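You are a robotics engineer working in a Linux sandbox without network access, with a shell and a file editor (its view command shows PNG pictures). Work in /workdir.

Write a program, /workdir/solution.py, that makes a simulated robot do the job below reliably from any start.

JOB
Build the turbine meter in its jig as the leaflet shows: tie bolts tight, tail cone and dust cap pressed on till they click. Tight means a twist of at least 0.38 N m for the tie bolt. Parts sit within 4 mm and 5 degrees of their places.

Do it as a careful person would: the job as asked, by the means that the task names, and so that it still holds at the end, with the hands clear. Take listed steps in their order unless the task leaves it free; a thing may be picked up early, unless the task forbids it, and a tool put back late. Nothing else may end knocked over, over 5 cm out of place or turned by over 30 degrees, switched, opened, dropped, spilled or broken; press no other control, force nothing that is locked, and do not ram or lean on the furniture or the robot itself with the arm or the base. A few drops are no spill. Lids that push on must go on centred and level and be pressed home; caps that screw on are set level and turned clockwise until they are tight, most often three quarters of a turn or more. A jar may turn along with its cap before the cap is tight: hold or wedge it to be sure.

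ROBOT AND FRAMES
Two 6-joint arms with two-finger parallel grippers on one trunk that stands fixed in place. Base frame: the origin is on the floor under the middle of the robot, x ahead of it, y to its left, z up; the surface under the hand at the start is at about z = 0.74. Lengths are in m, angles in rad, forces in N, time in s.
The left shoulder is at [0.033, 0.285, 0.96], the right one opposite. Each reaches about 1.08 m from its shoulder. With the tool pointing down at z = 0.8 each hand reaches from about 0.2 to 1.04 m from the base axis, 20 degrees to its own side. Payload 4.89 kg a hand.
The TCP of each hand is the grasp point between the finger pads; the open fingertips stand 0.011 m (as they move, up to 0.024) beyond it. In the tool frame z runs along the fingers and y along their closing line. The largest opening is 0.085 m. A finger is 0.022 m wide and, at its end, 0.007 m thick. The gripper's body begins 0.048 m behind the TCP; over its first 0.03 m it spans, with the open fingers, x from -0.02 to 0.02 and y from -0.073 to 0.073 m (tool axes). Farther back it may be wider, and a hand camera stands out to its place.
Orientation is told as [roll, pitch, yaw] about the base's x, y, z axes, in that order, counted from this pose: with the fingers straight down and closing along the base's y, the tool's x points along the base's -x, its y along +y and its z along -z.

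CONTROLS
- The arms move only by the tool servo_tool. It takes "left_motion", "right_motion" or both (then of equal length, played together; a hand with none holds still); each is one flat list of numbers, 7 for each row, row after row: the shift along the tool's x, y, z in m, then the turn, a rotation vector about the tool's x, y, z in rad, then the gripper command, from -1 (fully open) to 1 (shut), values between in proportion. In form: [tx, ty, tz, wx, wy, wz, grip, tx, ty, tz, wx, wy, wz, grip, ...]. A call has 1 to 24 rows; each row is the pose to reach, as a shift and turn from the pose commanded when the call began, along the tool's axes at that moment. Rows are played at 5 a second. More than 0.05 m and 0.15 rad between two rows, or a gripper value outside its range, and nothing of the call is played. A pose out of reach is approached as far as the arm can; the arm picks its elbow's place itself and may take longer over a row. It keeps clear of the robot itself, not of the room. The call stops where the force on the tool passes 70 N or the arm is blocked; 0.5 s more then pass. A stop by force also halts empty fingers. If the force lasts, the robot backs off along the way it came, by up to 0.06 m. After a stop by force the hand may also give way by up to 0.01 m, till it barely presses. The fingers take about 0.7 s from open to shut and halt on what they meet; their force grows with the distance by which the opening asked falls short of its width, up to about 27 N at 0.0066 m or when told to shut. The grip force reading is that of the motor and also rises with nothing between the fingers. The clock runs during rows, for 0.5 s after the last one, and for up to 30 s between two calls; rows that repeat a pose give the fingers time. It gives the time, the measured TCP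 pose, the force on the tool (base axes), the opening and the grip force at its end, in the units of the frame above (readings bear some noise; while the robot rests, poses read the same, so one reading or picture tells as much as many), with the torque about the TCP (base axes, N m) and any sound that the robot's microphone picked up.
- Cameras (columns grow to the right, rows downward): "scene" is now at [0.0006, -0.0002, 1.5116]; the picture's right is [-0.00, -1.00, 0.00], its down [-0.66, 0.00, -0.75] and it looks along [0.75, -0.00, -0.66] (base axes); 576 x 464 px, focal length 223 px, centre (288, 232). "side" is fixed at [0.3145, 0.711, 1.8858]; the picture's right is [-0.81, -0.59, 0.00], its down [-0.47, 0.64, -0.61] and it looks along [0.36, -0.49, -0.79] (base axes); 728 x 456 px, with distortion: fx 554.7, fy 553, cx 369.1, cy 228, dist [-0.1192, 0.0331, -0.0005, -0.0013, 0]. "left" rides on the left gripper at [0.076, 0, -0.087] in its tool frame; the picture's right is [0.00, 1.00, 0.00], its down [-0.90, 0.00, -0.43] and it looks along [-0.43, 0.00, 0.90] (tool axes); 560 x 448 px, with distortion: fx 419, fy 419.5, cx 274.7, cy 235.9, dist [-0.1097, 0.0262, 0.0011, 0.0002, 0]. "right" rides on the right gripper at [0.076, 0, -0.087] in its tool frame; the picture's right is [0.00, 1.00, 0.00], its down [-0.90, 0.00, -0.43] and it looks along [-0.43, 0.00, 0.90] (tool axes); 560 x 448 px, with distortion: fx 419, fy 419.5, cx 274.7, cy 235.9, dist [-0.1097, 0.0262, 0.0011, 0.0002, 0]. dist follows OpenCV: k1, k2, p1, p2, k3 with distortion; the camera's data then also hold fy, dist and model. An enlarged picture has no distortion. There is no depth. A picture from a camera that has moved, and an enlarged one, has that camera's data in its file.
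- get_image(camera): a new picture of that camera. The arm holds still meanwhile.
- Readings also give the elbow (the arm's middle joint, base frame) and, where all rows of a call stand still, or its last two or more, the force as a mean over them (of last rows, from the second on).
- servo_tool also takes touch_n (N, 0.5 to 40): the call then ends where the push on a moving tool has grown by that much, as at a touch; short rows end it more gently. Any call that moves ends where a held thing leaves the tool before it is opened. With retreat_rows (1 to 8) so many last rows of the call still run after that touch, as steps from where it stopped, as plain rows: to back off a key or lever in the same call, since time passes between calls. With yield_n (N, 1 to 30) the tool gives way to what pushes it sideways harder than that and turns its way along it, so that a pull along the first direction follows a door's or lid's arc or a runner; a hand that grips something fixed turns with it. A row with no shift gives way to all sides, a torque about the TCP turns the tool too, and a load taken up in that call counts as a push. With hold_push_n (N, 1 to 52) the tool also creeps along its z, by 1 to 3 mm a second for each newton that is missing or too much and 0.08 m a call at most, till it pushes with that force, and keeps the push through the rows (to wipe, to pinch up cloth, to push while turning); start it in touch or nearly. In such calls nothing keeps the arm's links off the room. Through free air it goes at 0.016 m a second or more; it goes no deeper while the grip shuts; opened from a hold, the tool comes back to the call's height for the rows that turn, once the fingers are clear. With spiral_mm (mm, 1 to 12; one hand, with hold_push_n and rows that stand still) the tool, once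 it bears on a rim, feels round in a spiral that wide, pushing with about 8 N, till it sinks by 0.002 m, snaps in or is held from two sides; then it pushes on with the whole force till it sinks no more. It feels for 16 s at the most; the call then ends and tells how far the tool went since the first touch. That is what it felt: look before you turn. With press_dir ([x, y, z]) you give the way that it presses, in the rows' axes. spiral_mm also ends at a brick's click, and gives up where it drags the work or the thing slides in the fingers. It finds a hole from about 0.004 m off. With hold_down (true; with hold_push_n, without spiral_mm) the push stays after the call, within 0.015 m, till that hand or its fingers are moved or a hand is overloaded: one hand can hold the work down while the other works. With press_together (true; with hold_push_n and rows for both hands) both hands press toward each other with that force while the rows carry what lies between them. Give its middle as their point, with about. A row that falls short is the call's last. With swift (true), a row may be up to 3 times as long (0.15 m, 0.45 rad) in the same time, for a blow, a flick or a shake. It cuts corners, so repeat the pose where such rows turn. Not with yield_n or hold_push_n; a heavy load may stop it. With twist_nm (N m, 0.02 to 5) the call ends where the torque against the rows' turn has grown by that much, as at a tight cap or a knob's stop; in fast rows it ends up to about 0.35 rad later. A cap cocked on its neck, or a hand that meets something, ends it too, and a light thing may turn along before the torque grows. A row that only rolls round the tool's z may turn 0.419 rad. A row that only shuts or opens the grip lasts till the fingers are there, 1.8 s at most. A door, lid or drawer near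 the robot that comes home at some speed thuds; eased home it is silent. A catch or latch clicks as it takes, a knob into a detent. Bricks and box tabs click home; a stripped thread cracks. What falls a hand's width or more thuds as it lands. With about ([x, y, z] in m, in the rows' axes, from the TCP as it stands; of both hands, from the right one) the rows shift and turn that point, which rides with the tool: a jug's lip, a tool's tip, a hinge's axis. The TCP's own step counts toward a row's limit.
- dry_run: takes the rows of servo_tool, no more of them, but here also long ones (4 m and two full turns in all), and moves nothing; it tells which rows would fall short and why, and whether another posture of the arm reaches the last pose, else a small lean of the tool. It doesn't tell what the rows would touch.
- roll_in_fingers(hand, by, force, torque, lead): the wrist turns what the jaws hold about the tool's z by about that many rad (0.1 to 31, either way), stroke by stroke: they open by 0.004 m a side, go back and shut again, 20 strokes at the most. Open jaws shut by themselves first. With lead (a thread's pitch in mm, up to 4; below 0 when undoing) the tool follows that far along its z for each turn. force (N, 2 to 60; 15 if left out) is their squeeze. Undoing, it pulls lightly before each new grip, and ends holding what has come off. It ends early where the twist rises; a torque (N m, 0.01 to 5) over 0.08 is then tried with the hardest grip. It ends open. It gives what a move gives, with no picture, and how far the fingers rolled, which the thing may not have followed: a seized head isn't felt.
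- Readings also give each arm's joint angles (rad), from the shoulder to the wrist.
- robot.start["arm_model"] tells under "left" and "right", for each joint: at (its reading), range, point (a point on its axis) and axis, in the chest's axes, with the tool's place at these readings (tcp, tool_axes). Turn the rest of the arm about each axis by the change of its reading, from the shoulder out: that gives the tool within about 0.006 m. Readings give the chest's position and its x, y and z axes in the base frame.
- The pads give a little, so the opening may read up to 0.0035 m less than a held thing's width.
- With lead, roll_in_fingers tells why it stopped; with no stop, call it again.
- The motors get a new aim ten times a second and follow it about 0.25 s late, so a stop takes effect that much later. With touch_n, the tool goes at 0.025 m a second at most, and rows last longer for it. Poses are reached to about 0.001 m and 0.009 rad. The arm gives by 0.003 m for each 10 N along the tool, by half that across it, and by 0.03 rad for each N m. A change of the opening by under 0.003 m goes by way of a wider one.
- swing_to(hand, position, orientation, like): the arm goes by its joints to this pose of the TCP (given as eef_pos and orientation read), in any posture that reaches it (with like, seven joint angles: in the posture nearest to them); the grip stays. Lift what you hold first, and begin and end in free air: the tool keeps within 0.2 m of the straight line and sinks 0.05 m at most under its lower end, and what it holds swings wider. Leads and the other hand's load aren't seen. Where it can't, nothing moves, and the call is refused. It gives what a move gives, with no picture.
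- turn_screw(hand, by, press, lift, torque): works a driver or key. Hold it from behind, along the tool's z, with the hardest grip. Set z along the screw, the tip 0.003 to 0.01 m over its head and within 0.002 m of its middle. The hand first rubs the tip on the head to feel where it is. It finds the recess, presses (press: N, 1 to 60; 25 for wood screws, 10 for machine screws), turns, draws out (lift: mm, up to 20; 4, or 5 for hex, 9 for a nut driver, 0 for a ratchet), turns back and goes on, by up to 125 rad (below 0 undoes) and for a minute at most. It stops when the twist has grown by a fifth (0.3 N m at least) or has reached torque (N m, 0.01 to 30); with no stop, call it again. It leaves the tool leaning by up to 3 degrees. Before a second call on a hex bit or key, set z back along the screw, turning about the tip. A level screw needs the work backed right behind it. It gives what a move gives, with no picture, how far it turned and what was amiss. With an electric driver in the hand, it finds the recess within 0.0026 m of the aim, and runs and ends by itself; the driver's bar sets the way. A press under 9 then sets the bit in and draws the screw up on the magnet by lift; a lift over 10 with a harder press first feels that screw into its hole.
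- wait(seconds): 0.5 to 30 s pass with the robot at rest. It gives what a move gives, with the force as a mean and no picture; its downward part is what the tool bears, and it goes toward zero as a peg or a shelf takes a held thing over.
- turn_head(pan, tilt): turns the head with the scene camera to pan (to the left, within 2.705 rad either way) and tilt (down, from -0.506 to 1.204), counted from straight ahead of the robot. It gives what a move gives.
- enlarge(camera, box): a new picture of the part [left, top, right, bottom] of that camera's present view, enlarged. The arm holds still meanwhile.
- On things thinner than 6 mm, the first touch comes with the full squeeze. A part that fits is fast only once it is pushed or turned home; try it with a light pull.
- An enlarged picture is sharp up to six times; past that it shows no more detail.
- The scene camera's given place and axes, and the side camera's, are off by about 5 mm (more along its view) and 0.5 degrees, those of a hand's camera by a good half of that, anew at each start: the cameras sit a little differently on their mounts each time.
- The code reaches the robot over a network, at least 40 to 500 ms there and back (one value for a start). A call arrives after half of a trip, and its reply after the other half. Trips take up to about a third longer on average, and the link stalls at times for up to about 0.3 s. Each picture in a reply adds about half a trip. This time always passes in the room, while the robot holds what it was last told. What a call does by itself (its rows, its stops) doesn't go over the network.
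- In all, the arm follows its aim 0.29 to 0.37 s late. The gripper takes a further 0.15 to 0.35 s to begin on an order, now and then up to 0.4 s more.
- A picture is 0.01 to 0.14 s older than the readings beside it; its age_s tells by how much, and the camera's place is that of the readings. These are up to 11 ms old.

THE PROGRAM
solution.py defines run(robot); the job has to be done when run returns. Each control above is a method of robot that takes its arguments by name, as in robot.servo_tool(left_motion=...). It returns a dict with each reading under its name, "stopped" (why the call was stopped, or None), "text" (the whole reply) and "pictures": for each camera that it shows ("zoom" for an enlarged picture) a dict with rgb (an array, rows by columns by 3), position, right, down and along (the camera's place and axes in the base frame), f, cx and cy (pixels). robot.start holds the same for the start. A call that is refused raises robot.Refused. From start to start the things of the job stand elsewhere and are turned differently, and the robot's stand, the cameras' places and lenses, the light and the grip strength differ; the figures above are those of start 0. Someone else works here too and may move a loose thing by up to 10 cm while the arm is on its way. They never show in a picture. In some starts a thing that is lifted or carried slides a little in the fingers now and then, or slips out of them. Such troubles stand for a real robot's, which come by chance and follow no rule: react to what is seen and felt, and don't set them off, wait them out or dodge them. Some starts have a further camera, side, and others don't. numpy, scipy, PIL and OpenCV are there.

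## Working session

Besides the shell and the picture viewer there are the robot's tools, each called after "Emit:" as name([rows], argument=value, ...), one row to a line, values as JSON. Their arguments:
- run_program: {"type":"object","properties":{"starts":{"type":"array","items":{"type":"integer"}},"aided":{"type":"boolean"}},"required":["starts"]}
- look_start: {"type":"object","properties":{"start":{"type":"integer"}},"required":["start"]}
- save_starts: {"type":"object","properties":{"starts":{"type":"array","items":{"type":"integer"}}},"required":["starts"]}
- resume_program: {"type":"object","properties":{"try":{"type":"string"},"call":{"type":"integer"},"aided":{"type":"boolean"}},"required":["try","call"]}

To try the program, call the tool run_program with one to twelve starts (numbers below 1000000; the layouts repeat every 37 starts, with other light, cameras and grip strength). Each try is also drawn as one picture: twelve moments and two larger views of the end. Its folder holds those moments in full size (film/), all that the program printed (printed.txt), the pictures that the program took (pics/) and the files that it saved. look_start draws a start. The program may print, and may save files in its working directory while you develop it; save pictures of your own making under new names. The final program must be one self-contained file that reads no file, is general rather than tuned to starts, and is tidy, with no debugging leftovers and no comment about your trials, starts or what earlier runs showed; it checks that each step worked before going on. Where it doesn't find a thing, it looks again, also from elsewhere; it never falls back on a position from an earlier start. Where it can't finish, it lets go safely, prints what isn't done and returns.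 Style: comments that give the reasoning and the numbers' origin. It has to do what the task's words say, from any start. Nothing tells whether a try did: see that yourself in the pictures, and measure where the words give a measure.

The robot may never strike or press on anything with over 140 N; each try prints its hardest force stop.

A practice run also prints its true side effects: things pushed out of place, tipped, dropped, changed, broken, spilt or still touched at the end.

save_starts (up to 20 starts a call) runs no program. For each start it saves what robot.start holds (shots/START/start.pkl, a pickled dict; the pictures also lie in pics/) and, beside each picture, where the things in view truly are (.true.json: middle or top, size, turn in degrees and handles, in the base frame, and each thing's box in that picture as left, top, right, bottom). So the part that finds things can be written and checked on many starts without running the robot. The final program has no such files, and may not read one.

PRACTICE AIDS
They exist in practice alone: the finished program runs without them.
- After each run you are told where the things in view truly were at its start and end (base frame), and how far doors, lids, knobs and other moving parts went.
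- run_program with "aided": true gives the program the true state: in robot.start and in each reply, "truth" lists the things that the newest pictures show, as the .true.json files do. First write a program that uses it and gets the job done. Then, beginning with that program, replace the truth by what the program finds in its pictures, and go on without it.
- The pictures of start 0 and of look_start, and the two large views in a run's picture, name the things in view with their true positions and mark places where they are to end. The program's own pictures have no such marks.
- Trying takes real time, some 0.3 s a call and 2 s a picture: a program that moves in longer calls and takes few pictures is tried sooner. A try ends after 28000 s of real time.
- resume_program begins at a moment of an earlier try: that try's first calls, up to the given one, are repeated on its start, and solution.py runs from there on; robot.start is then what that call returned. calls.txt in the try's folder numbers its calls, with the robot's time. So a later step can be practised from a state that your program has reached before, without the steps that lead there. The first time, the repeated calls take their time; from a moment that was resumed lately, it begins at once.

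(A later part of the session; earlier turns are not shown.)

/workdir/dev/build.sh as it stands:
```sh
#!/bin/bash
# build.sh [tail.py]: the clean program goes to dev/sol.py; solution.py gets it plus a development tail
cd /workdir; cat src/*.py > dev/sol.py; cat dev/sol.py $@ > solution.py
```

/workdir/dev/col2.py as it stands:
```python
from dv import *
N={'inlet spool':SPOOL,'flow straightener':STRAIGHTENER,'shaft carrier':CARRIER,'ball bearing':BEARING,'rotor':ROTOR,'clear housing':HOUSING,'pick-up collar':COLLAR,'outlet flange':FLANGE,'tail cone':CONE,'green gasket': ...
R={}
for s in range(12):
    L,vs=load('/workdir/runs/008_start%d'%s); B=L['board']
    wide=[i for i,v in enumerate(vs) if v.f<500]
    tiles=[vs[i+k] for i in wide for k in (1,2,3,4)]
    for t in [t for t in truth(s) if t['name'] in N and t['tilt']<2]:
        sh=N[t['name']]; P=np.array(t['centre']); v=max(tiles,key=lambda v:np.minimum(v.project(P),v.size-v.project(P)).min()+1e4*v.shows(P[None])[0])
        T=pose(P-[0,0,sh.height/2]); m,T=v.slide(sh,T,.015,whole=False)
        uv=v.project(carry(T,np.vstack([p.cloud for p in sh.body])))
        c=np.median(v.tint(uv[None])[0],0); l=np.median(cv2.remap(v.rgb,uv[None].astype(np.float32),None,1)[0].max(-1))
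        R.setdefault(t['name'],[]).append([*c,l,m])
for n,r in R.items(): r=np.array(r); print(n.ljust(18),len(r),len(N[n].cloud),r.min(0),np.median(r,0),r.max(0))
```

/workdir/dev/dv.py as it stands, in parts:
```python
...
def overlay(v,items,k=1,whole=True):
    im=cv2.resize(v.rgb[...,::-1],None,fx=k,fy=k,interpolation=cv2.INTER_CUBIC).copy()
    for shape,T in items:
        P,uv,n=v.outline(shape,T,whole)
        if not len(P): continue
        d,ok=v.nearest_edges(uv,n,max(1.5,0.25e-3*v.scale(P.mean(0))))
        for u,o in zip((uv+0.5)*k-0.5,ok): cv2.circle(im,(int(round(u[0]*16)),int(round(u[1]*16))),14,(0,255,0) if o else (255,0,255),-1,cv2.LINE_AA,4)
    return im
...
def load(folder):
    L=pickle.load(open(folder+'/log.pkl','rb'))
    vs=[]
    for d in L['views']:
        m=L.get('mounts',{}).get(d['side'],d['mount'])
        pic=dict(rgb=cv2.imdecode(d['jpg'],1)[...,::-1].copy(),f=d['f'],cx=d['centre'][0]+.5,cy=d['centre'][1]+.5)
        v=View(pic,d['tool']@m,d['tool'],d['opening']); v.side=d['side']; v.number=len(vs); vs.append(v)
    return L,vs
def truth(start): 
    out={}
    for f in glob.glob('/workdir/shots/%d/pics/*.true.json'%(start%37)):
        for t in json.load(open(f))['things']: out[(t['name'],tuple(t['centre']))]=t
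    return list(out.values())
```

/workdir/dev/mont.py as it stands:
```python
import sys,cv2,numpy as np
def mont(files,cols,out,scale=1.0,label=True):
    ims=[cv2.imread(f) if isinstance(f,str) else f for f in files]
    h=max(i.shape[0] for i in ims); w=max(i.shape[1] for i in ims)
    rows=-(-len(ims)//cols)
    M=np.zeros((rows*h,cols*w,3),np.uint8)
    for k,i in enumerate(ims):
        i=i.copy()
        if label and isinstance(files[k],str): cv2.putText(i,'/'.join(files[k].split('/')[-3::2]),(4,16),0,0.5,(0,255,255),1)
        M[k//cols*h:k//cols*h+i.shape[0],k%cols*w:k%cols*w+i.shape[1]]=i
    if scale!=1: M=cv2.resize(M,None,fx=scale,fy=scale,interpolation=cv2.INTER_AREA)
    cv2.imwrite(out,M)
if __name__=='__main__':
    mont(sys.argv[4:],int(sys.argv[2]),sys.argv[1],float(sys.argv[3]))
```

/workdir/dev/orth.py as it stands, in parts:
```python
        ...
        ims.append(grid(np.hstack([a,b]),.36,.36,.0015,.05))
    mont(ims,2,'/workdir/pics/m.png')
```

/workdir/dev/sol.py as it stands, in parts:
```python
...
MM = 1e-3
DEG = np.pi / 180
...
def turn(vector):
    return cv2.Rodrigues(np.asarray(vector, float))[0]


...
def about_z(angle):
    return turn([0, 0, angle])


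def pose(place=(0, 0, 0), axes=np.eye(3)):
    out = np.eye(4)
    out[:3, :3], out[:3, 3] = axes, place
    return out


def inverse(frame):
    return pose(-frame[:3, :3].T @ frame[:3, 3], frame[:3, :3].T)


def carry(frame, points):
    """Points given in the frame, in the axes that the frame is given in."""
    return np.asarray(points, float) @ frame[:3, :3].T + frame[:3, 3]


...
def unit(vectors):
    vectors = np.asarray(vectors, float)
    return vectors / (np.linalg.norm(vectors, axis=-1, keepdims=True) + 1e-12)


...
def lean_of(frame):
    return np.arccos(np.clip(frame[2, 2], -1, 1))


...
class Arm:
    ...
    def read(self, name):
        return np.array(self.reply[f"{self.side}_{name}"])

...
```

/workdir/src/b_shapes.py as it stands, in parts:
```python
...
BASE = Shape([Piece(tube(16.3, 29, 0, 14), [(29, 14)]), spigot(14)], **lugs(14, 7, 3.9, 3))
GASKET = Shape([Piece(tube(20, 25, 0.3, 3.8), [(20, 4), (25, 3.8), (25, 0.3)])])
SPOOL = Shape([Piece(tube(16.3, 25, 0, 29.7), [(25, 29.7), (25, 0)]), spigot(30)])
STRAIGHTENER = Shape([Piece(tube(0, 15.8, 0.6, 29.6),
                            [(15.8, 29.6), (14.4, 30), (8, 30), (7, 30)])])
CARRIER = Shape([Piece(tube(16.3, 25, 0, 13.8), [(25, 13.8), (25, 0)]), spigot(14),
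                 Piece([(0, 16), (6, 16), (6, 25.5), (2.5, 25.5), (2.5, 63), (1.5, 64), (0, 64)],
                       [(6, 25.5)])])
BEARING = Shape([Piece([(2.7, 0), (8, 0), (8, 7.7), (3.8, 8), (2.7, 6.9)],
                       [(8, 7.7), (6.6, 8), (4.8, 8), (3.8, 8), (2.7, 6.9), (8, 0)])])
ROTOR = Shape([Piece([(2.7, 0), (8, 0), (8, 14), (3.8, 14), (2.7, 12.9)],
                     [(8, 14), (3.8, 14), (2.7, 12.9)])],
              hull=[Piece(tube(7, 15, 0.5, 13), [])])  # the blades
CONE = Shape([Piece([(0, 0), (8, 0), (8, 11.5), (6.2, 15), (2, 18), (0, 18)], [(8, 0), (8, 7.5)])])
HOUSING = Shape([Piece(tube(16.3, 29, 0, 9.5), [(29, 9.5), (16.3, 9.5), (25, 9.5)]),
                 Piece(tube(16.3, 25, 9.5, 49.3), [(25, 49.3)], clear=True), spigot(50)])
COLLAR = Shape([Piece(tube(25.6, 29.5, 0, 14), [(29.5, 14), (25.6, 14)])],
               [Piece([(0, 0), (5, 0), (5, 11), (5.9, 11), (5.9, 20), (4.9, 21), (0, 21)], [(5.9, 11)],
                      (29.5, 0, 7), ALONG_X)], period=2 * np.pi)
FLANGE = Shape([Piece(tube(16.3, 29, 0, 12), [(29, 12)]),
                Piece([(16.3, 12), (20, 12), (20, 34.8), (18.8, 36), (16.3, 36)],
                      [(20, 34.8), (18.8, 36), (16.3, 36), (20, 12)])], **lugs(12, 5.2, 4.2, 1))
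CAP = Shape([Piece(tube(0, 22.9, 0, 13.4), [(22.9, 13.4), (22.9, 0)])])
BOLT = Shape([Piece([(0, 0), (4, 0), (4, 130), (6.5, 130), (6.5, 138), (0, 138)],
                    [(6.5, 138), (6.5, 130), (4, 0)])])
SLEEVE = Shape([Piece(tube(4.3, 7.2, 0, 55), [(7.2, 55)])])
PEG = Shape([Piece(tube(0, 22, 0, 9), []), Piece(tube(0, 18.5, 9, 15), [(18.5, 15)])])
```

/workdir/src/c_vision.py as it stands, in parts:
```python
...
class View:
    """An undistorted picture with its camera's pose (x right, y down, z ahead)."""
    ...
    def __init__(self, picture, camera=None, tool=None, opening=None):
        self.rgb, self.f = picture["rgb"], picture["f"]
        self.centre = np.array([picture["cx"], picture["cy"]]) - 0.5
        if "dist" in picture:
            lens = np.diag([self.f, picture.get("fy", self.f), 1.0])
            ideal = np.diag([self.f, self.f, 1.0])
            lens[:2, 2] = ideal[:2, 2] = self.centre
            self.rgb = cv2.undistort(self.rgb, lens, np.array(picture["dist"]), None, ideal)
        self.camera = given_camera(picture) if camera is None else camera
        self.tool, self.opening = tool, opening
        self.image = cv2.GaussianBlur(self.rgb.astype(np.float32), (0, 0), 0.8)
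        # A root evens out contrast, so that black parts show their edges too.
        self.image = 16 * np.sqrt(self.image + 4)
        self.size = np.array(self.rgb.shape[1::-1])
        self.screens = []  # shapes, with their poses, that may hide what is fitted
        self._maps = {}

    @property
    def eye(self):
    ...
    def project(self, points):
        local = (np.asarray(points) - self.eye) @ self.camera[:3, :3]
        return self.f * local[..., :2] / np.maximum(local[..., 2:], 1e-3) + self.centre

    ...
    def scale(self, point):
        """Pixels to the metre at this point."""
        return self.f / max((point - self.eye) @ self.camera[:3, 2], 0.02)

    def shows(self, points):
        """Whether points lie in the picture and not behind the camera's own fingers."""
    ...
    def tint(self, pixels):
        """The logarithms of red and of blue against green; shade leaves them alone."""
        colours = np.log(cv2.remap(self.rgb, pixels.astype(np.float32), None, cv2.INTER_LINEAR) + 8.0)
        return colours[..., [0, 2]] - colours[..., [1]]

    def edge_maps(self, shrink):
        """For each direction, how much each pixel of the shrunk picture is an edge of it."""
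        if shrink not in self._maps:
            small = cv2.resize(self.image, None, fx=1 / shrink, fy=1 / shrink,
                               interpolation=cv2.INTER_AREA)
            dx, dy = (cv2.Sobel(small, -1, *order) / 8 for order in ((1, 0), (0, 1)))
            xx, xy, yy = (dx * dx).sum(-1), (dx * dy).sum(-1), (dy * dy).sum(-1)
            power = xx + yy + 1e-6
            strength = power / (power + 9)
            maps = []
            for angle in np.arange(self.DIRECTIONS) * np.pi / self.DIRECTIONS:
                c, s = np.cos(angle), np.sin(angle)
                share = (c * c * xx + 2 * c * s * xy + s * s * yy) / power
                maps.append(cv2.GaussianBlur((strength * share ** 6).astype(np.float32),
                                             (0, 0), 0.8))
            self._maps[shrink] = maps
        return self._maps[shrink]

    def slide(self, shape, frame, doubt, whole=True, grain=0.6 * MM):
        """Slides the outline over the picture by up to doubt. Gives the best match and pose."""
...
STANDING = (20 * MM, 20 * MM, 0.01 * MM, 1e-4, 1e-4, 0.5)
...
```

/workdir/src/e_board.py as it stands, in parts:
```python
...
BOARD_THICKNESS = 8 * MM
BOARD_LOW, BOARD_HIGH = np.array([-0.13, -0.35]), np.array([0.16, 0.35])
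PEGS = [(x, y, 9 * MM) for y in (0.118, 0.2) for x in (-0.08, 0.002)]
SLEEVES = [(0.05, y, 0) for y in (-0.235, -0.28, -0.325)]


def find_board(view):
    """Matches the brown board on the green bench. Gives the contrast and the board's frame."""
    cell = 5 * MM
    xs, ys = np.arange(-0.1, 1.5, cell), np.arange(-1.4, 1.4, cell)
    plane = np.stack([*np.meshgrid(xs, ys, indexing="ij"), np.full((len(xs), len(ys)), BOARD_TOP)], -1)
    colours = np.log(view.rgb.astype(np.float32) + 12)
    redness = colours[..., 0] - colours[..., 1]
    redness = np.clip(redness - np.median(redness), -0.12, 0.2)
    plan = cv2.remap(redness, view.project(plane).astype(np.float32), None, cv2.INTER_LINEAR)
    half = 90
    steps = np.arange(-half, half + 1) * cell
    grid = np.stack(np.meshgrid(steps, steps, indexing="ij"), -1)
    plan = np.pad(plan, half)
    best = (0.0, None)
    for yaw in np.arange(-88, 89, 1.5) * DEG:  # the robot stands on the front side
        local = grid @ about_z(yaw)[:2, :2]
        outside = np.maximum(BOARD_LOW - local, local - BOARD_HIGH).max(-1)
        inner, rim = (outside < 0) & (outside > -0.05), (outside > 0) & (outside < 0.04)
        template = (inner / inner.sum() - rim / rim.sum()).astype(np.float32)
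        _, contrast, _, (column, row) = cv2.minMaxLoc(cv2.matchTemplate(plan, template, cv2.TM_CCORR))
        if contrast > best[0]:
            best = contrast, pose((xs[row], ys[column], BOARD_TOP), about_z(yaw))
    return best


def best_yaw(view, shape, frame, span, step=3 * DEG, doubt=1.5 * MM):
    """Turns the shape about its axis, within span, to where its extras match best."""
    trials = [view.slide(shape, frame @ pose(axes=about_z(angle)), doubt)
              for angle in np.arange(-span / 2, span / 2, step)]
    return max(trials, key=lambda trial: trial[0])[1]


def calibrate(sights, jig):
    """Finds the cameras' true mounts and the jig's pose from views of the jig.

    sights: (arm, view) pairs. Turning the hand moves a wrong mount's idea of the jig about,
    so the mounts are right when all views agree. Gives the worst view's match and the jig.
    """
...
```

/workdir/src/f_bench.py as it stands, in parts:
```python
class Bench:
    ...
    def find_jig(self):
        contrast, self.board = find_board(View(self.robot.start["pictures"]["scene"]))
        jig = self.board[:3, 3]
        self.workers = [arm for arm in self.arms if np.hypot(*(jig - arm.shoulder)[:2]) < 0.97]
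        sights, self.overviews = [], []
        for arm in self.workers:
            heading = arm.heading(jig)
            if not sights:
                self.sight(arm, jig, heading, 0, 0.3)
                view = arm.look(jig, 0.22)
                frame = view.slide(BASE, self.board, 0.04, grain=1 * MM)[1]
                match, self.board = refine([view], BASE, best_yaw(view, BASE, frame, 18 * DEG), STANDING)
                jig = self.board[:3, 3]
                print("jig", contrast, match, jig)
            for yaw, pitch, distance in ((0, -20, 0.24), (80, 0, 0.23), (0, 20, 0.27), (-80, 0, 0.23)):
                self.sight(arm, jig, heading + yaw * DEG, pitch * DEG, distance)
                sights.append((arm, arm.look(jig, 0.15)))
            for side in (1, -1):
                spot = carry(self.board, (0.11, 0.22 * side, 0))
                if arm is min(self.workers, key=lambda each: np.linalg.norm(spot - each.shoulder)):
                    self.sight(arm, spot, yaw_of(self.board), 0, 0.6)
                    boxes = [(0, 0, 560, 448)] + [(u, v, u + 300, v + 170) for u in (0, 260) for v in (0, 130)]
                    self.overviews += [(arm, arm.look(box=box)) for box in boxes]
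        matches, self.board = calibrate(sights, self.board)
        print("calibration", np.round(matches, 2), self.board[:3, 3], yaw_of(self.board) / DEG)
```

```bash
cd /workdir && python3 - <<'E'
p='src/c_vision.py'; s=open(p).read()
s=s.replace('''        self._maps = {}

    @property''','''        self.unexplained = np.ones(self.rgb.shape[:2], np.float32)
        self._maps = {}

    @property''')
s=s.replace('''    def edge_maps(self, shrink):''','''    def explain(self, cloud):
        """Takes the edges of a known thing out of later searches."""
        pixels = np.round(self.project(cloud[self.shows(cloud)])).astype(int)
        if len(pixels):
            dots = np.ones_like(self.unexplained)
            dots[pixels[:, 1], pixels[:, 0]] = 0
            width = 1 + 2 * int(3 * MM * self.scale(cloud.mean(0)))
            self.unexplained *= cv2.erode(dots, np.ones((width, width)))
            self._maps = {}

    def edge_maps(self, shrink):''')
s=s.replace('''            small = cv2.resize(self.image, None, fx=1 / shrink, fy=1 / shrink,
                               interpolation=cv2.INTER_AREA)
''','''            small, wanted = (cv2.resize(each, None, fx=1 / shrink, fy=1 / shrink,
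                                        interpolation=cv2.INTER_AREA)
                             for each in (self.image, self.unexplained))
''')
s=s.replace("strength = power / (power + 9)","strength = wanted * power / (power + 9)")
open(p,'w').write(s)

p='src/e_board.py'; s=open(p).read()
s=s.replace('''SLEEVES = [(0.05, y, 0) for y in (-0.235, -0.28, -0.325)]
''','''SLEEVES = [(0.05, y, 0) for y in (-0.235, -0.28, -0.325)]
# Loose parts lie between the bench's front edge and the leaflet.
FIELD_LOW, FIELD_HIGH = np.array([-0.19, -0.57]), np.array([0.225, 0.57])


def block(low, high, step=3):
    """A box (mm) as a cloud of points."""
    sides = [np.linspace(a, b, 2 + int((b - a) / step)) for a, b in zip(low, high)]
    return np.stack(np.meshgrid(*sides), -1).reshape(-1, 3) * MM


def fittings():
    """The clouds of the jig, the pegs, the sleeves, and the key on its rails."""
    pins = [block((37, y - 3, 0), (49, y + 3, 12)) @ about_z(angle).T
            for angle in LUG_ANGLES for y in (-14.5, 14.5)]
    rails = [block((95, y - 4, 0), (150, y + 4, 12)) for y in (-268, -347)]
    key = [block((105, -350, 12), (111, -255, 18)), block((105, -350, 12), (141, -344, 18))]
    return ([np.vstack([BASE.cloud, *pins]), np.vstack(rails + key)]
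            + [PEG.cloud + (x, y, 0) for x, y, _ in PEGS] + [SLEEVE.cloud + place for place in SLEEVES])


# The leaflet is set up a little differently each time. It stays behind this leaning wall.
LEAFLET = block((0, -290, 0), (0, 290, 280), 8) @ turn([0, 20 * DEG, 0]).T + (0.195, 0, -BOARD_THICKNESS)


def off_board(points):
    """The level step from the board to each point (board frame); zero on the board."""
    points = np.asarray(points)[..., :2]
    return points - np.clip(points, BOARD_LOW, BOARD_HIGH)


def rests(shape, place):
    """The ways the shape may rest near this place: on the board, beside it, or across its edge."""
    beyond = np.maximum(BOARD_LOW - place[:2], place[:2] - BOARD_HIGH)
    doubt = 8 * MM
    ways = [pose((*place[:2], 0))] * int(beyond.max() < doubt)
    ways += [pose((*place[:2], -BOARD_THICKNESS))] * int(beyond.max() > shape.radius - doubt)
    if -doubt < beyond.max() < shape.span + doubt:
        outward = np.diag(np.sign(place[:2]))[beyond > -shape.radius]
        for x, y in [*outward] + [unit(outward.sum(0))] * (len(outward) == 2):
            # Its rim is on the bench, and the board's edge is one to two radii from there.
            for lever in np.linspace(shape.radius, 2 * shape.span, 3):
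                lean = min(np.arcsin(BOARD_THICKNESS / lever), 42 * DEG)
                axes = turn(lean * np.array([-y, x, 0]))
                foot = np.r_[place[:2], shape.radius * np.sin(lean) - BOARD_THICKNESS]
                ways.append(pose(foot - axes[:, 2] * [1, 1, 0] * shape.height / 2, axes))
    return ways
''')
open(p,'w').write(s)
E
cat > src/e_parts.py <<'E'


class Part:
    """A thing to be fitted.

    tint: its usual colour, as View.tint gives it.
    width: the diameter at which it is gripped; tips: how high above its foot the
    fingertips should be then; grip: up to what height it has that diameter (all in mm).
    """

    def __init__(self, name, shape, tint, width, tips, grip):
        self.name, self.shape, self.tint = name, shape, np.array(tint)
        self.width, self.tips, self.grip = width * MM, tips * MM, grip * MM
        self.frame = None  # where it was last seen

    @property
    def cloud(self):
        return carry(self.frame, self.shape.cloud)

    def middle(self, frame=None):
        return carry(self.frame if frame is None else frame, [0, 0, self.shape.height / 2])

    def discord(self, view, frame):
        """Zero if the picture has the part's colour at this pose, more as it differs."""
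        points = carry(frame, self.shape.body[0].cloud[::3])
        points = points[view.shows(points)]
        if len(points) < 5:
            return 1.0
        error = np.linalg.norm(np.median(view.tint(view.project(points)[None])[0], 0) - self.tint)
        # Cameras differ in colour cast by about 0.1, and in saturation by a third.
        return max(error / (0.12 + 0.35 * np.linalg.norm(self.tint)) - 1, 0.0)


def loose_parts():
    """The biggest and most colourful come first: once found, they can't be taken for others."""
    return [Part("outlet flange", FLANGE, (-0.3, 0.22), 40, 17, 35),
            Part("inlet spool", SPOOL, (-0.3, 0.22), 50, 10, 29),
            Part("dust cap", CAP, (0.4, -0.5), 45.8, 2.5, 13),
            Part("rotor", ROTOR, (0.94, -0.05), 29, 2.5, 13),
            Part("clear housing", HOUSING, (-0.02, -0.01), 50, 28, 49),
            Part("shaft carrier", CARRIER, (-0.01, 0.0), 50, 2.5, 13.5),
            Part("pick-up collar", COLLAR, (0.04, -0.05), 59, 2.5, 14),
            Part("flow straightener", STRAIGHTENER, (0.05, -0.13), 31.6, 20, 29.5),
            Part("bearing", BEARING, (0.1, -0.06), 16, 1.5, 7.7),
            Part("bearing", BEARING, (0.1, -0.06), 16, 1.5, 7.7),
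            Part("tail cone", CONE, (0.05, -0.08), 16, 2.5, 11.5)]


def search(part, views, board):
    """Looks all over the field for the part. Gives the likeliest poses, with their merits."""
    def attempt(view, frame, doubt):
        match, frame = view.slide(part.shape, board @ frame, doubt, whole=False)
        place = carry(inverse(board), part.middle(frame))
        inside = (place[:2] > FIELD_LOW).all() and (place[:2] < FIELD_HIGH).all()
        return inside * match - 0.3 * part.discord(view, frame), frame, place, view

    def best_apart(trials, count):
        kept = []
        for trial in sorted(trials, key=lambda trial: -trial[0]):
            if len(kept) < count and all(np.linalg.norm(trial[2] - each[2]) > 0.015 for each in kept):
                kept.append(trial)
        return kept

    spots = block((*FIELD_LOW / MM + 20, 0), (*FIELD_HIGH / MM - 20, 0), 65)[::2]
    upright = [attempt(view, pose(spot), 0.035)
               for view in views for spot in spots[view.shows(carry(board, spots))]]
    rested = [attempt(view, frame, 0.012) for _, _, place, view in best_apart(upright, 5)
              for frame in rests(part.shape, place)]
    return [(merit, frame, view) for merit, frame, _, view in best_apart(rested, 3)]
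E
dev/build.sh; cd dev; cat > s1.py <<'E'
from dv import *
TN={'bearing':'ball bearing'}
for s in map(int,sys.argv[1:]):
    L,vs=load('/workdir/runs/008_start%d'%s); B=L['board']; t0=time.time()
    wide=[i for i,v in enumerate(vs) if v.f<500]
    tiles=[vs[i+k] for i in wide for k in (1,2,3,4)]
    known=[carry(B,c) for c in fittings()]+[carry(B,GASKET.cloud+p) for p in PEGS]+[carry(B,BOLT.cloud+p) for p in SLEEVES]
    for v in tiles:
        for c in known: v.explain(c)
    out=[]
    for p in loose_parts():
        r=search(p,tiles,B); m,p.frame,v=r[0]
        if p.shape.period: p.frame=best_yaw(v,p.shape,p.frame,p.shape.period,6*DEG)
        tr=[t for t in truth(s) if t['name']==TN.get(p.name,p.name)]
        e=min([(np.linalg.norm(np.array(t['centre'][:2])-p.middle()[:2])*1000,t['tilt']) for t in tr] or [(-1,-1)])
        out.append('%s %.2f/%.2f e%.0f'%(p.name.split()[-1][:4],m,r[1][0] if len(r)>1 else 0,e[0])+(' t%d/%d'%(lean_of(p.frame)/DEG,e[1]) if e[1]>0 or lean_of(p.frame)>0.01 else ''))
        for v in tiles: v.explain(p.cloud)
    print(s,'%.0fs'%(time.time()-t0),' | '.join(out),flush=True)
E
export OMP_NUM_THREADS=1 OPENBLAS_NUM_THREADS=1; (python3 s1.py 0 1 2 3 4 5 > /tmp/a & python3 s1.py 6 7 8 9 10 11 > /tmp/b; wait); cat /tmp/a /tmp/b
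```

```text
0 24s flan 0.70/0.70 e247 | spoo 0.66/0.44 e250 | cap 0.79/0.39 e-1 | roto 0.65/0.59 e1 | hous 0.71/0.40 e1 | carr 0.62/0.35 e0 | coll 0.75/0.24 e11 t4/1 | stra 0.59/0.34 e1 | bear 0.73/0.62 e0 | bear 0.62/0.46 e1 t41/41 | cone 0.50/0.34 e6
1 26s flan 0.70/0.70 e11 | spoo 0.85/0.51 e1 | cap 0.80/0.68 e-1 | roto 0.76/0.60 e0 | hous 0.72/0.24 e1 | carr 0.63/0.23 e0 | coll 0.80/0.33 e10 | stra 0.56/0.36 e0 | bear 0.76/0.70 e1 | bear 0.70/0.68 e0 | cone 0.86/0.33 e1
2 24s flan 0.71/0.70 e11 t6/7 | spoo 0.83/0.46 e1 | cap 0.86/0.46 e-1 | roto 0.71/0.60 e0 | hous 0.69/0.41 e1 | carr 0.59/0.37 e1 t9/10 | coll 0.75/0.19 e10 | stra 0.61/0.24 e1 | bear 0.75/0.64 e1 | bear 0.64/0.59 e2 | cone 0.76/0.35 e2
3 21s flan 0.74/0.63 e11 | spoo 0.85/0.50 e0 | cap 0.83/0.57 e-1 | roto 0.73/0.61 e1 | hous 0.66/0.36 e0 | carr 0.66/0.31 e0 | coll 0.75/0.18 e9 t15/13 | stra 0.56/0.33 e1 | bear 0.77/0.76 e0 | bear 0.76/0.59 e1 | cone 0.77/0.33 e1
4 23s flan 0.70/0.66 e223 t6/0 | spoo 0.68/0.55 e210 t0/13 | cap 0.88/0.65 e-1 | roto 0.76/0.60 e0 | hous 0.63/0.47 e1 | carr 0.69/0.28 e0 | coll 0.84/0.27 e10 | stra 0.53/0.40 e1 | bear 0.76/0.68 e1 | bear 0.68/0.63 e1 | cone 0.85/0.32 e0
5 22s flan 0.72/0.71 e11 | spoo 0.85/0.48 e0 | cap 0.79/0.70 e-1 t13/-1 | roto 0.76/0.55 e1 | hous 0.72/0.37 e0 | carr 0.59/0.24 e1 t12/11 | coll 0.78/0.29 e10 | stra 0.54/0.40 e0 | bear 0.80/0.77 e1 | bear 0.77/0.52 e1 | cone 0.68/0.35 e2
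6 24s flan 0.74/0.71 e11 | spoo 0.84/0.49 e1 | cap 0.85/0.44 e-1 | roto 0.67/0.43 e0 | hous 0.73/0.42 e0 | carr 0.58/0.39 e1 t12/11 | coll 0.76/0.18 e10 t15/11 | stra 0.63/0.39 e1 | bear 0.77/0.75 e0 | bear 0.75/0.54 e0 | cone 0.84/0.31 e0
7 23s flan 0.74/0.71 e10 | spoo 0.87/0.56 e0 | cap 0.85/0.49 e-1 | roto 0.77/0.48 e2 | hous 0.70/0.55 e2 | carr 0.71/0.39 e1 t12/11 | coll 0.81/0.22 e9 | stra 0.61/0.31 e3 | bear 0.74/0.52 e1 | bear 0.52/0.40 e194 | cone 0.35/0.32 e467
8 22s flan 0.58/0.48 e669 t16/7 | spoo 0.58/0.54 e112 t9/15 | cap 0.84/0.60 e-1 t20/-1 | roto 0.51/0.49 e2 t32/24 | hous 0.14/0.12 e500 t16/12 | carr 0.19/0.18 e386 t0/17 | coll 0.73/0.38 e10 | stra 0.56/0.38 e1 | bear 0.68/0.61 e0 | bear 0.61/0.60 e242 | cone 0.45/0.33 e317 t41/0
9 22s flan 0.60/0.47 e12 | spoo 0.57/0.53 e102 t0/10 | cap 0.86/0.68 e-1 | roto 0.66/0.53 e1 | hous 0.65/0.31 e3 | carr 0.17/0.14 e203 | coll 0.82/0.28 e12 | stra 0.60/0.39 e4 | bear 0.77/0.48 e3 | bear 0.48/0.37 e336 | cone 0.46/0.33 e8 t30/0
10 23s flan 0.71/0.43 e179 t0/10 | spoo 0.55/0.48 e173 t12/0 | cap 0.83/0.61 e-1 | roto 0.73/0.54 e0 | hous 0.59/0.37 e0 t7/10 | carr 0.66/0.25 e1 | coll 0.82/0.37 e10 | stra 0.63/0.39 e1 | bear 0.77/0.75 e0 | bear 0.75/0.56 e1 | cone 0.76/0.32 e0
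11 23s flan 0.58/0.46 e637 t0/8 | spoo 0.57/0.49 e142 t9/13 | cap 0.84/0.63 e-1 | roto 0.68/0.55 e1 | hous 0.36/0.31 e510 | carr 0.23/0.20 e599 | coll 0.49/0.46 e556 | stra 0.57/0.38 e1 | bear 0.77/0.72 e0 | bear 0.72/0.55 e1 | cone 0.74/0.54 e1
```

```bash
cd /workdir/dev && sed -i 's/np.vstack(\[p.cloud for p in sh.body\])/sh.body[0].cloud/' col2.py && python3 col2.py; python3 - <<'E'
from dv import *
for s in (0,8,11):
    L,vs=load('/workdir/runs/008_start%d'%s)
    for v in vs:
        if v.f<500:
            t=v.tint(np.stack(np.meshgrid(np.arange(560.),np.arange(290.)),-1))
            b=t[(t[...,1]>0.12)]; o=t[t[...,1]<-0.42]; o=o[o[:,0]>0]
            print(s,len(b),np.percentile(b,[10,50,90],0).T.ravel() if len(b) else '',len(o),np.percentile(o,[10,50,90],0).T.ravel() if len(o) else '')
E
```

```text
green gasket       48 368 [ -0.62  -0.48 117.     0.86] [ -0.39  -0.37 147.25   0.89] [ -0.27  -0.26 188.     0.91]
inlet spool        8 1484 [-0.59  0.22 96.    0.83] [ -0.33   0.28 119.75   0.85] [ -0.23   0.37 144.     0.87]
flow straightener  12 527 [  0.03  -0.17 111.     0.51] [  0.05  -0.13 145.5    0.57] [  0.11  -0.08 185.     0.63]
shaft carrier      7 1258 [-0.07 -0.04 99.    0.61] [ -0.01   0.   115.     0.65] [  0.03   0.02 149.     0.67]
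ball bearing       23 123 [ -0.06  -0.13 117.     0.46] [  0.09  -0.06 150.     0.74] [  0.27   0.   210.     0.79]
rotor              11 535 [  0.91  -0.11 122.     0.62] [  0.99  -0.04 170.     0.71] [  1.29   0.02 216.     0.78]
clear housing      10 2644 [ -0.07  -0.05 151.     0.61] [ -0.01  -0.01 179.     0.7 ] [  0.06   0.02 198.     0.73]
pick-up collar     10 929 [ 0.01 -0.13 38.    0.74] [ 0.03 -0.05 79.25  0.78] [  0.11   0.   107.     0.84]
outlet flange      8 2416 [-0.6  0.3 95.   0.7] [ -0.52   0.33 103.25   0.74] [ -0.38   0.42 142.5    0.76]
tail cone          12 152 [  0.    -0.13 130.5    0.49] [  0.04  -0.08 167.75   0.76] [  0.11  -0.04 223.     0.86]
0 2025 [-0.95 -0.46 -0.18  0.19  0.3   0.43] 965 [ 0.12  0.14  0.62 -0.87 -0.73 -0.52]
0 519 [-0.75 -0.66 -0.52  0.15  0.17  0.19] 297 [ 0.22  0.39  0.68 -1.39 -0.63 -0.45]
8 2799 [-1.52 -0.92 -0.23  0.19  0.44  0.53] 2197 [ 0.08  0.35  0.37 -1.88 -0.57 -0.5 ]
8 629 [-0.97 -0.76 -0.22  0.15  0.22  0.25] 1354 [ 0.35  0.39  0.44 -0.83 -0.64 -0.57]
11 2444 [-1.41 -0.78 -0.23  0.19  0.41  0.53] 957 [ 0.08  0.1   0.64 -1.1  -0.76 -0.55]
11 834 [-0.94 -0.84 -0.3   0.15  0.22  0.24] 138 [ 0.14  0.35  0.5  -0.93 -0.54 -0.44]
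```

```bash
cd /workdir && python3 - <<'E'
p='src/e_parts.py'; s=open(p).read()
s=s.replace('''        error = np.linalg.norm(np.median(view.tint(view.project(points)[None])[0], 0) - self.tint)
        # Cameras differ in colour cast by about 0.1, and in saturation by a third.
        return max(error / (0.12 + 0.35 * np.linalg.norm(self.tint)) - 1, 0.0)
''','''        tint = np.median(view.tint(view.project(points)[None])[0], 0)
        # Light and camera may halve or double the saturation, and add a cast of about 0.1.
        expected = self.tint * np.clip(tint @ self.tint / (self.tint @ self.tint), 0.55, 2)
        return max(np.linalg.norm(tint - expected) - 0.1 - 0.2 * np.linalg.norm(expected), 0.0)
''')
s=s.replace('''    return [Part("outlet flange", FLANGE, (-0.3, 0.22), 40, 17, 35),
            Part("inlet spool", SPOOL, (-0.3, 0.22), 50, 10, 29),
            Part("dust cap", CAP, (0.4, -0.5), 45.8, 2.5, 13),
            Part("rotor", ROTOR, (0.94, -0.05), 29, 2.5, 13),''','''    return [Part("outlet flange", FLANGE, (-0.5, 0.33), 40, 17, 35),
            Part("inlet spool", SPOOL, (-0.36, 0.28), 50, 10, 29),
            Part("dust cap", CAP, (0.38, -0.58), 45.8, 2.5, 13),
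            Part("rotor", ROTOR, (1.0, -0.05), 29, 2.5, 13),''')
s=s.replace("inside * match - 0.3 * part.discord(view, frame)","inside * match - 3 * part.discord(view, frame)")
s=s.replace('''    def attempt(view, frame, doubt):
        match, frame = view.slide(part.shape, board @ frame, doubt, whole=False)
''','''    def rated(view, match, frame):
''')
s=s.replace('''    upright = [attempt(view, pose(spot), 0.035)
               for view in views for spot in spots[view.shows(carry(board, spots))]]
    rested = [attempt(view, frame, 0.012) for _, _, place, view in best_apart(upright, 5)
              for frame in rests(part.shape, place)]
    return [(merit, frame, view) for merit, frame, _, view in best_apart(rested, 3)]
''','''    upright = [rated(view, *view.slide(part.shape, board @ pose(spot), 0.035, whole=False))
               for view in views for spot in spots[view.shows(carry(board, spots))]]
    rested = [rated(view, *settle(view, part.shape, board, place, 0.012))
              for _, _, place, view in best_apart(upright, 5)]
    return [(merit, frame, view) for merit, frame, _, view in best_apart(rested, 3)]
''')
s=s.replace('''def search(part, views, board):''','''def settle(view, shape, board, place, doubt):
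    """Tries each way of resting near place (board frame). Gives the best match and pose."""
    match, frame = max((view.slide(shape, board @ way, doubt, whole=False) for way in rests(shape, place)),
                       key=lambda trial: trial[0])
    return best_yaw(view, shape, frame, shape.period) if shape.period else (match, frame)


def search(part, views, board):''')
open(p,'w').write(s)
p='src/e_board.py'; s=open(p).read()
s=s.replace("return max(trials, key=lambda trial: trial[0])[1]","return max(trials, key=lambda trial: trial[0])").replace("step=3 * DEG, doubt=1.5 * MM","step=3 * DEG, doubt=1.5 * MM")
open(p,'w').write(s)
p='src/f_bench.py'; s=open(p).read()
s=s.replace("best_yaw(view, BASE, frame, 18 * DEG), STANDING","best_yaw(view, BASE, frame, 18 * DEG)[1], STANDING")
open(p,'w').write(s)
E
dev/build.sh; cd dev; sed -i '/best_yaw/d' s1.py; export OMP_NUM_THREADS=1 OPENBLAS_NUM_THREADS=1; (python3 s1.py 0 1 2 3 4 5 > /tmp/a & python3 s1.py 6 7 8 9 10 11 > /tmp/b; wait); cat /tmp/a /tmp/b
```

```text
0 32s flan 0.56/0.37 e12 t4/0 | spoo 0.86/0.27 e0 | cap 0.79/0.39 e-1 | roto 0.65/0.37 e1 | hous 0.71/0.40 e1 | carr 0.62/0.29 e0 | coll 0.68/0.19 e11 t4/1 | stra 0.59/0.34 e1 | bear 0.73/0.62 e0 | bear 0.62/0.46 e1 t41/41 | cone 0.50/0.38 e6
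1 29s flan 0.72/0.35 e11 | spoo 0.85/0.44 e1 | cap 0.80/0.68 e-1 | roto 0.76/0.42 e0 | hous 0.72/0.20 e1 | carr 0.63/0.23 e0 | coll 0.70/0.37 e10 | stra 0.56/0.46 e0 | bear 0.76/0.70 e1 | bear 0.70/0.68 e0 | cone 0.86/0.57 e1
2 39s flan 0.68/0.33 e10 t6/7 | spoo 0.83/0.26 e1 | cap 0.86/0.38 e-1 | roto 0.71/0.47 e0 | hous 0.69/0.41 e1 | carr 0.59/0.37 e1 t9/10 | coll 0.66/0.21 e10 | stra 0.61/0.35 e1 | bear 0.75/0.67 e1 | bear 0.67/0.59 e1 | cone 0.76/0.45 e2
3 27s flan 0.67/0.20 e11 | spoo 0.85/0.34 e0 | cap 0.83/0.47 e-1 | roto 0.73/0.36 e1 | hous 0.66/0.26 e0 | carr 0.66/0.16 e0 | coll 0.70/0.17 e9 t15/13 | stra 0.56/0.38 e1 | bear 0.77/0.76 e0 | bear 0.76/0.59 e1 | cone 0.77/0.34 e1
4 30s flan 0.67/0.35 e11 | spoo 0.85/0.56 e0 t12/13 | cap 0.88/0.67 e-1 | roto 0.76/0.41 e0 | hous 0.63/0.47 e1 | carr 0.69/0.23 e0 | coll 0.75/0.28 e10 | stra 0.53/0.36 e1 | bear 0.76/0.68 e1 | bear 0.68/0.63 e1 | cone 0.85/0.32 e0
5 29s flan 0.67/0.36 e11 | spoo 0.85/0.34 e0 | cap 0.79/0.70 e-1 t13/-1 | roto 0.76/0.29 e1 | hous 0.72/0.37 e0 | carr 0.59/0.24 e1 t12/11 | coll 0.68/0.28 e10 | stra 0.54/0.39 e0 | bear 0.80/0.75 e1 | bear 0.75/0.52 e0 | cone 0.68/0.35 e2
6 32s flan 0.66/0.34 e11 | spoo 0.84/0.35 e1 | cap 0.85/0.47 e-1 | roto 0.67/-0.11 e0 | hous 0.73/0.42 e0 | carr 0.58/0.39 e1 t12/11 | coll 0.69/0.47 e10 t15/11 | stra 0.63/0.39 e1 | bear 0.77/0.75 e0 | bear 0.75/0.54 e0 | cone 0.84/0.31 e0
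7 28s flan 0.68/0.35 e10 | spoo 0.87/0.35 e0 | cap 0.85/0.45 e-1 | roto 0.77/-0.13 e2 | hous 0.70/0.55 e2 | carr 0.71/0.32 e1 t12/11 | coll 0.72/0.24 e9 | stra 0.61/0.31 e3 | bear 0.74/0.52 e1 | bear 0.52/0.40 e194 | cone 0.35/0.32 e467
8 38s flan 0.65/0.33 e9 t6/7 | spoo 0.77/0.55 e2 t12/15 | cap 0.84/0.64 e-1 t20/-1 | roto 0.58/0.10 e2 t32/24 | hous 0.70/0.49 e0 t10/12 | carr 0.62/0.19 e2 t12/17 | coll 0.68/0.46 e10 | stra 0.56/0.38 e1 | bear 0.68/0.61 e0 | bear 0.61/0.60 e242 | cone 0.45/0.33 e317 t41/0
9 27s flan 0.64/0.33 e12 | spoo 0.78/0.54 e1 t9/10 | cap 0.86/0.74 e-1 | roto 0.66/0.06 e1 | hous 0.65/0.31 e3 | carr 0.67/0.17 e1 | coll 0.75/0.44 e12 | stra 0.60/0.39 e4 | bear 0.77/0.75 e3 | bear 0.75/0.48 e1 | cone 0.58/0.33 e6
10 30s flan 0.55/0.35 e12 t6/10 | spoo 0.84/0.47 e0 | cap 0.83/0.67 e-1 | roto 0.73/0.15 e0 | hous 0.59/0.37 e0 t7/10 | carr 0.66/0.25 e1 | coll 0.71/0.45 e10 | stra 0.63/0.39 e1 | bear 0.77/0.75 e0 | bear 0.75/0.56 e1 | cone 0.76/0.32 e0
11 29s flan 0.59/0.31 e11 t6/8 | spoo 0.76/0.47 e0 t12/13 | cap 0.84/0.68 e-1 | roto 0.68/0.15 e1 | hous 0.70/0.36 e1 | carr 0.65/0.15 e1 | coll 0.75/0.54 e10 | stra 0.57/0.38 e1 | bear 0.77/0.72 e0 | bear 0.72/0.55 e1 | cone 0.74/0.53 e1
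```

```bash
cd /workdir/dev && python3 - <<'E'
from dv import *
for s in range(12):
    L,vs=load('/workdir/runs/008_start%d'%s); out=[]
    for v in (vs[1],vs[7],vs[-1]):
        for shrink in (1,2):
            small=cv2.resize(v.image,None,fx=1/shrink,fy=1/shrink,interpolation=cv2.INTER_AREA)
            dx,dy=(cv2.Sobel(small,-1,*o)/8 for o in ((1,0),(0,1)))
            out.append(np.median((dx*dx+dy*dy).sum(-1)))
    print(s,np.array(out))
E
```

```text
0 [0.34 0.83 0.35 0.97 0.4  1.2 ]
1 [0.45 1.   0.51 1.4  0.59 1.81]
2 [0.37 0.95 0.42 1.27 0.45 1.4 ]
3 [0.34 0.8  0.41 1.17 0.35 0.95]
4 [0.43 0.97 0.49 1.4  0.51 1.41]
5 [0.34 0.72 0.52 1.49 0.46 1.28]
6 [0.36 0.89 0.46 1.39 0.48 1.46]
7 [0.35 0.85 0.34 0.92 0.34 0.91]
8 [0.36 0.77 0.43 1.19 0.43 1.14]
9 [0.35 0.75 0.43 1.17 0.39 1.11]
10 [0.35 0.86 0.37 1.08 0.37 1.01]
11 [0.29 0.68 0.41 1.25 0.35 0.98]
```

```bash
cd /workdir && sed -i 's/wanted \* power \/ (power + 9)/wanted * power \/ (power + 3.5)/' src/c_vision.py && dev/build.sh; cd dev; export OMP_NUM_THREADS=1 OPENBLAS_NUM_THREADS=1; (python3 s1.py 0 1 7 > /tmp/a & python3 s1.py 8 9 11 > /tmp/b; wait); cat /tmp/a /tmp/b
python3 - <<'E'
from dv import *
ims=[]
for s in (0,7,9,8):
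    L,vs=load('/workdir/runs/008_start%d'%s)
    wide=[i for i,v in enumerate(vs) if v.f<500]
    tiles=[vs[i+k] for i in wide for k in (1,2,3,4)]
    t=[t for t in truth(s) if t['name']=='tail cone'][0]; P=np.array(t['centre'])
    for v in tiles:
        if v.shows(P[None])[0]:
            T=pose(P-[0,0,.009]); m,T2=v.slide(CONE,T,.002); u=(v.project(P)*6).astype(int)
            im=cv2.copyMakeBorder(overlay(v,[(CONE,T)],6),120,120,120,120,0)[u[1]:u[1]+240,u[0]:u[0]+240].copy(); cv2.putText(im,'%d %.2f'%(s,m),(5,15),0,.5,(0,0,255)); ims.append(im)
mont(ims,5,'/workdir/pics/m.png')
E
```

```text
0 29s flan 0.62/0.40 e11 t4/0 | spoo 0.88/0.33 e0 | cap 0.81/0.55 e-1 | roto 0.65/0.38 e1 | hous 0.75/0.45 e1 | carr 0.64/0.36 e0 | coll 0.70/0.23 e11 t4/1 | stra 0.60/0.39 e1 | bear 0.75/0.64 e0 | bear 0.64/0.55 e1 t41/41 | cone 0.53/0.45 e6
1 28s flan 0.73/0.38 e11 | spoo 0.86/0.47 e0 | cap 0.82/0.73 e-1 | roto 0.77/0.43 e0 | hous 0.76/0.24 e0 | carr 0.65/0.26 e0 | coll 0.72/0.49 e10 | stra 0.58/0.52 e0 | bear 0.77/0.75 e1 | bear 0.75/0.72 e174 | cone 0.62/0.36 e240
7 30s flan 0.70/0.38 e10 | spoo 0.89/0.39 e0 | cap 0.86/0.54 e-1 | roto 0.77/-0.08 e2 | hous 0.73/0.62 e2 | carr 0.74/0.36 e1 t12/11 | coll 0.73/0.26 e9 | stra 0.62/0.35 e3 | bear 0.77/0.63 e1 | bear 0.63/0.42 e194 | cone 0.36/0.36 e467
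8 31s flan 0.67/0.36 e9 t6/7 | spoo 0.79/0.58 e2 t12/15 | cap 0.85/0.68 e-1 t20/-1 | roto 0.59/0.11 e2 t32/24 | hous 0.74/0.55 e0 t10/12 | carr 0.65/0.23 e2 t12/17 | coll 0.88/0.59 e12 | stra 0.57/0.43 e1 | bear 0.70/0.68 e0 | bear 0.68/0.62 e242 | cone 0.46/0.35 e317 t41/0
9 28s flan 0.66/0.35 e12 | spoo 0.80/0.58 e1 t9/10 | cap 0.87/0.79 e-1 | roto 0.66/0.06 e1 | hous 0.69/0.35 e3 | carr 0.69/0.18 e1 | coll 0.78/0.37 e12 | stra 0.61/0.45 e4 | bear 0.78/0.76 e3 | bear 0.76/0.57 e1 | cone 0.60/0.38 e6
11 29s flan 0.61/0.34 e11 t6/8 | spoo 0.78/0.50 e0 t12/13 | cap 0.86/0.72 e-1 | roto 0.68/0.16 e1 | hous 0.73/0.39 e1 | carr 0.67/0.18 e1 | coll 0.77/0.63 e10 | stra 0.59/0.43 e1 | bear 0.79/0.75 e0 | bear 0.75/0.64 e1 | cone 0.76/0.65 e1
```

View /workdir/pics/m.png

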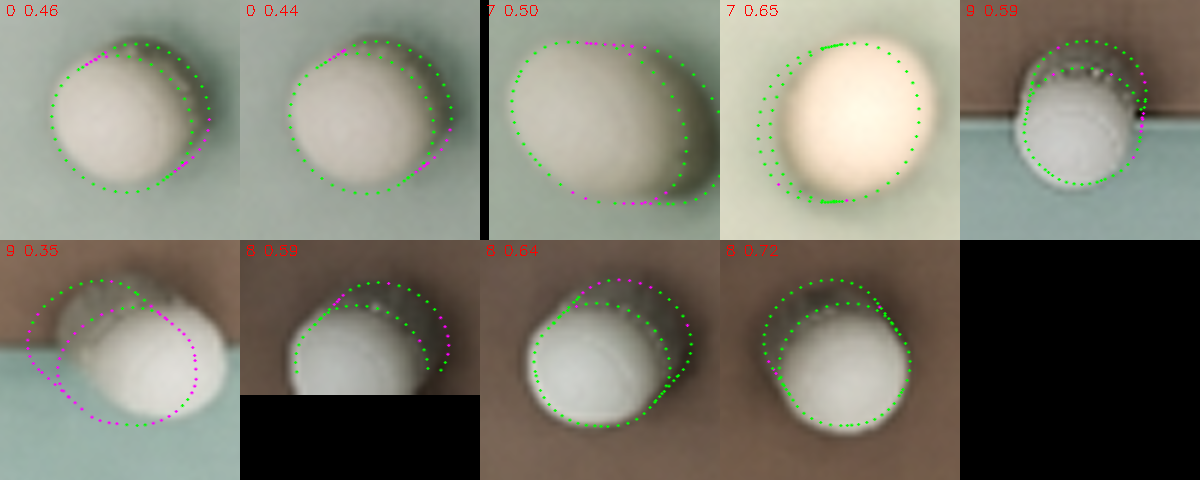

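```bash
cd /workdir && python3 - <<'E'
p='src/c_vision.py'; s=open(p).read()
s=s.replace('''            strength = wanted * power / (power + 3.5)
''','''            # Shading makes a broad slope; an edge stands out from the slope round it.
            ridge = np.maximum(np.sqrt(power) - 0.85 * cv2.blur(np.sqrt(power), (5, 5)), 0)
            strength = wanted * ridge ** 2 / (ridge ** 2 + 0.8)
''')
open(p,'w').write(s)
E
dev/build.sh; cd dev; export OMP_NUM_THREADS=1 OPENBLAS_NUM_THREADS=1; (python3 s1.py 0 1 7 > /tmp/a & python3 s1.py 8 9 11 > /tmp/b; wait); cat /tmp/a /tmp/b
```

```text
0 28s flan 0.51/0.24 e10 | spoo 0.65/0.10 e0 | cap 0.72/0.27 e-1 | roto 0.52/0.22 e1 | hous 0.56/0.30 e1 | carr 0.47/0.18 e0 | coll 0.54/0.14 e12 t4/1 | stra 0.44/0.24 e0 | bear 0.49/0.47 e1 t41/41 | bear 0.47/0.26 e0 | cone 0.39/0.27 e2
1 29s flan 0.60/0.23 e11 | spoo 0.66/0.25 e1 | cap 0.76/0.52 e-1 | roto 0.66/0.33 e0 | hous 0.60/0.00 e1 | carr 0.48/0.14 e0 | coll 0.61/0.17 e10 | stra 0.42/0.33 e1 | bear 0.48/0.46 e1 | bear 0.46/0.36 e0 | cone 0.81/0.26 e1
7 27s flan 0.57/0.24 e11 | spoo 0.69/0.18 e0 | cap 0.75/0.30 e-1 | roto 0.69/-0.31 e2 | hous 0.56/0.40 e1 | carr 0.55/0.16 e1 t12/11 | coll 0.60/0.17 e8 | stra 0.46/0.23 e3 | bear 0.48/0.29 e3 | bear 0.29/0.27 e194 | cone 0.27/0.25 e467
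8 28s flan 0.52/0.22 e8 t6/7 | spoo 0.56/0.36 e1 t12/15 | cap 0.76/0.48 e-1 t13/-1 | roto 0.48/-0.01 e2 t32/24 | hous 0.57/0.31 e0 t10/12 | carr 0.44/0.11 e2 t12/17 | coll 0.57/0.28 e11 | stra 0.43/0.30 e1 | bear 0.44/0.42 e0 | bear 0.42/0.33 e1 | cone 0.58/0.29 e1
9 29s flan 0.48/0.22 e12 | spoo 0.58/0.39 e1 t9/10 | cap 0.77/0.52 e-1 | roto 0.55/-0.11 e1 | hous 0.52/0.28 e3 | carr 0.50/0.12 e1 | coll 0.63/0.30 e12 | stra 0.45/0.25 e4 | bear 0.51/0.45 e1 | bear 0.45/0.27 e3 | cone 0.50/0.27 e6
11 28s flan 0.47/0.21 e11 t6/8 | spoo 0.59/0.25 e1 t12/13 | cap 0.71/0.48 e-1 | roto 0.57/-0.01 e1 | hous 0.55/0.26 e1 | carr 0.47/0.10 e1 | coll 0.62/0.35 e10 | stra 0.43/0.26 e1 | bear 0.46/0.45 e0 | bear 0.45/0.32 e1 | cone 0.62/0.33 e1
```

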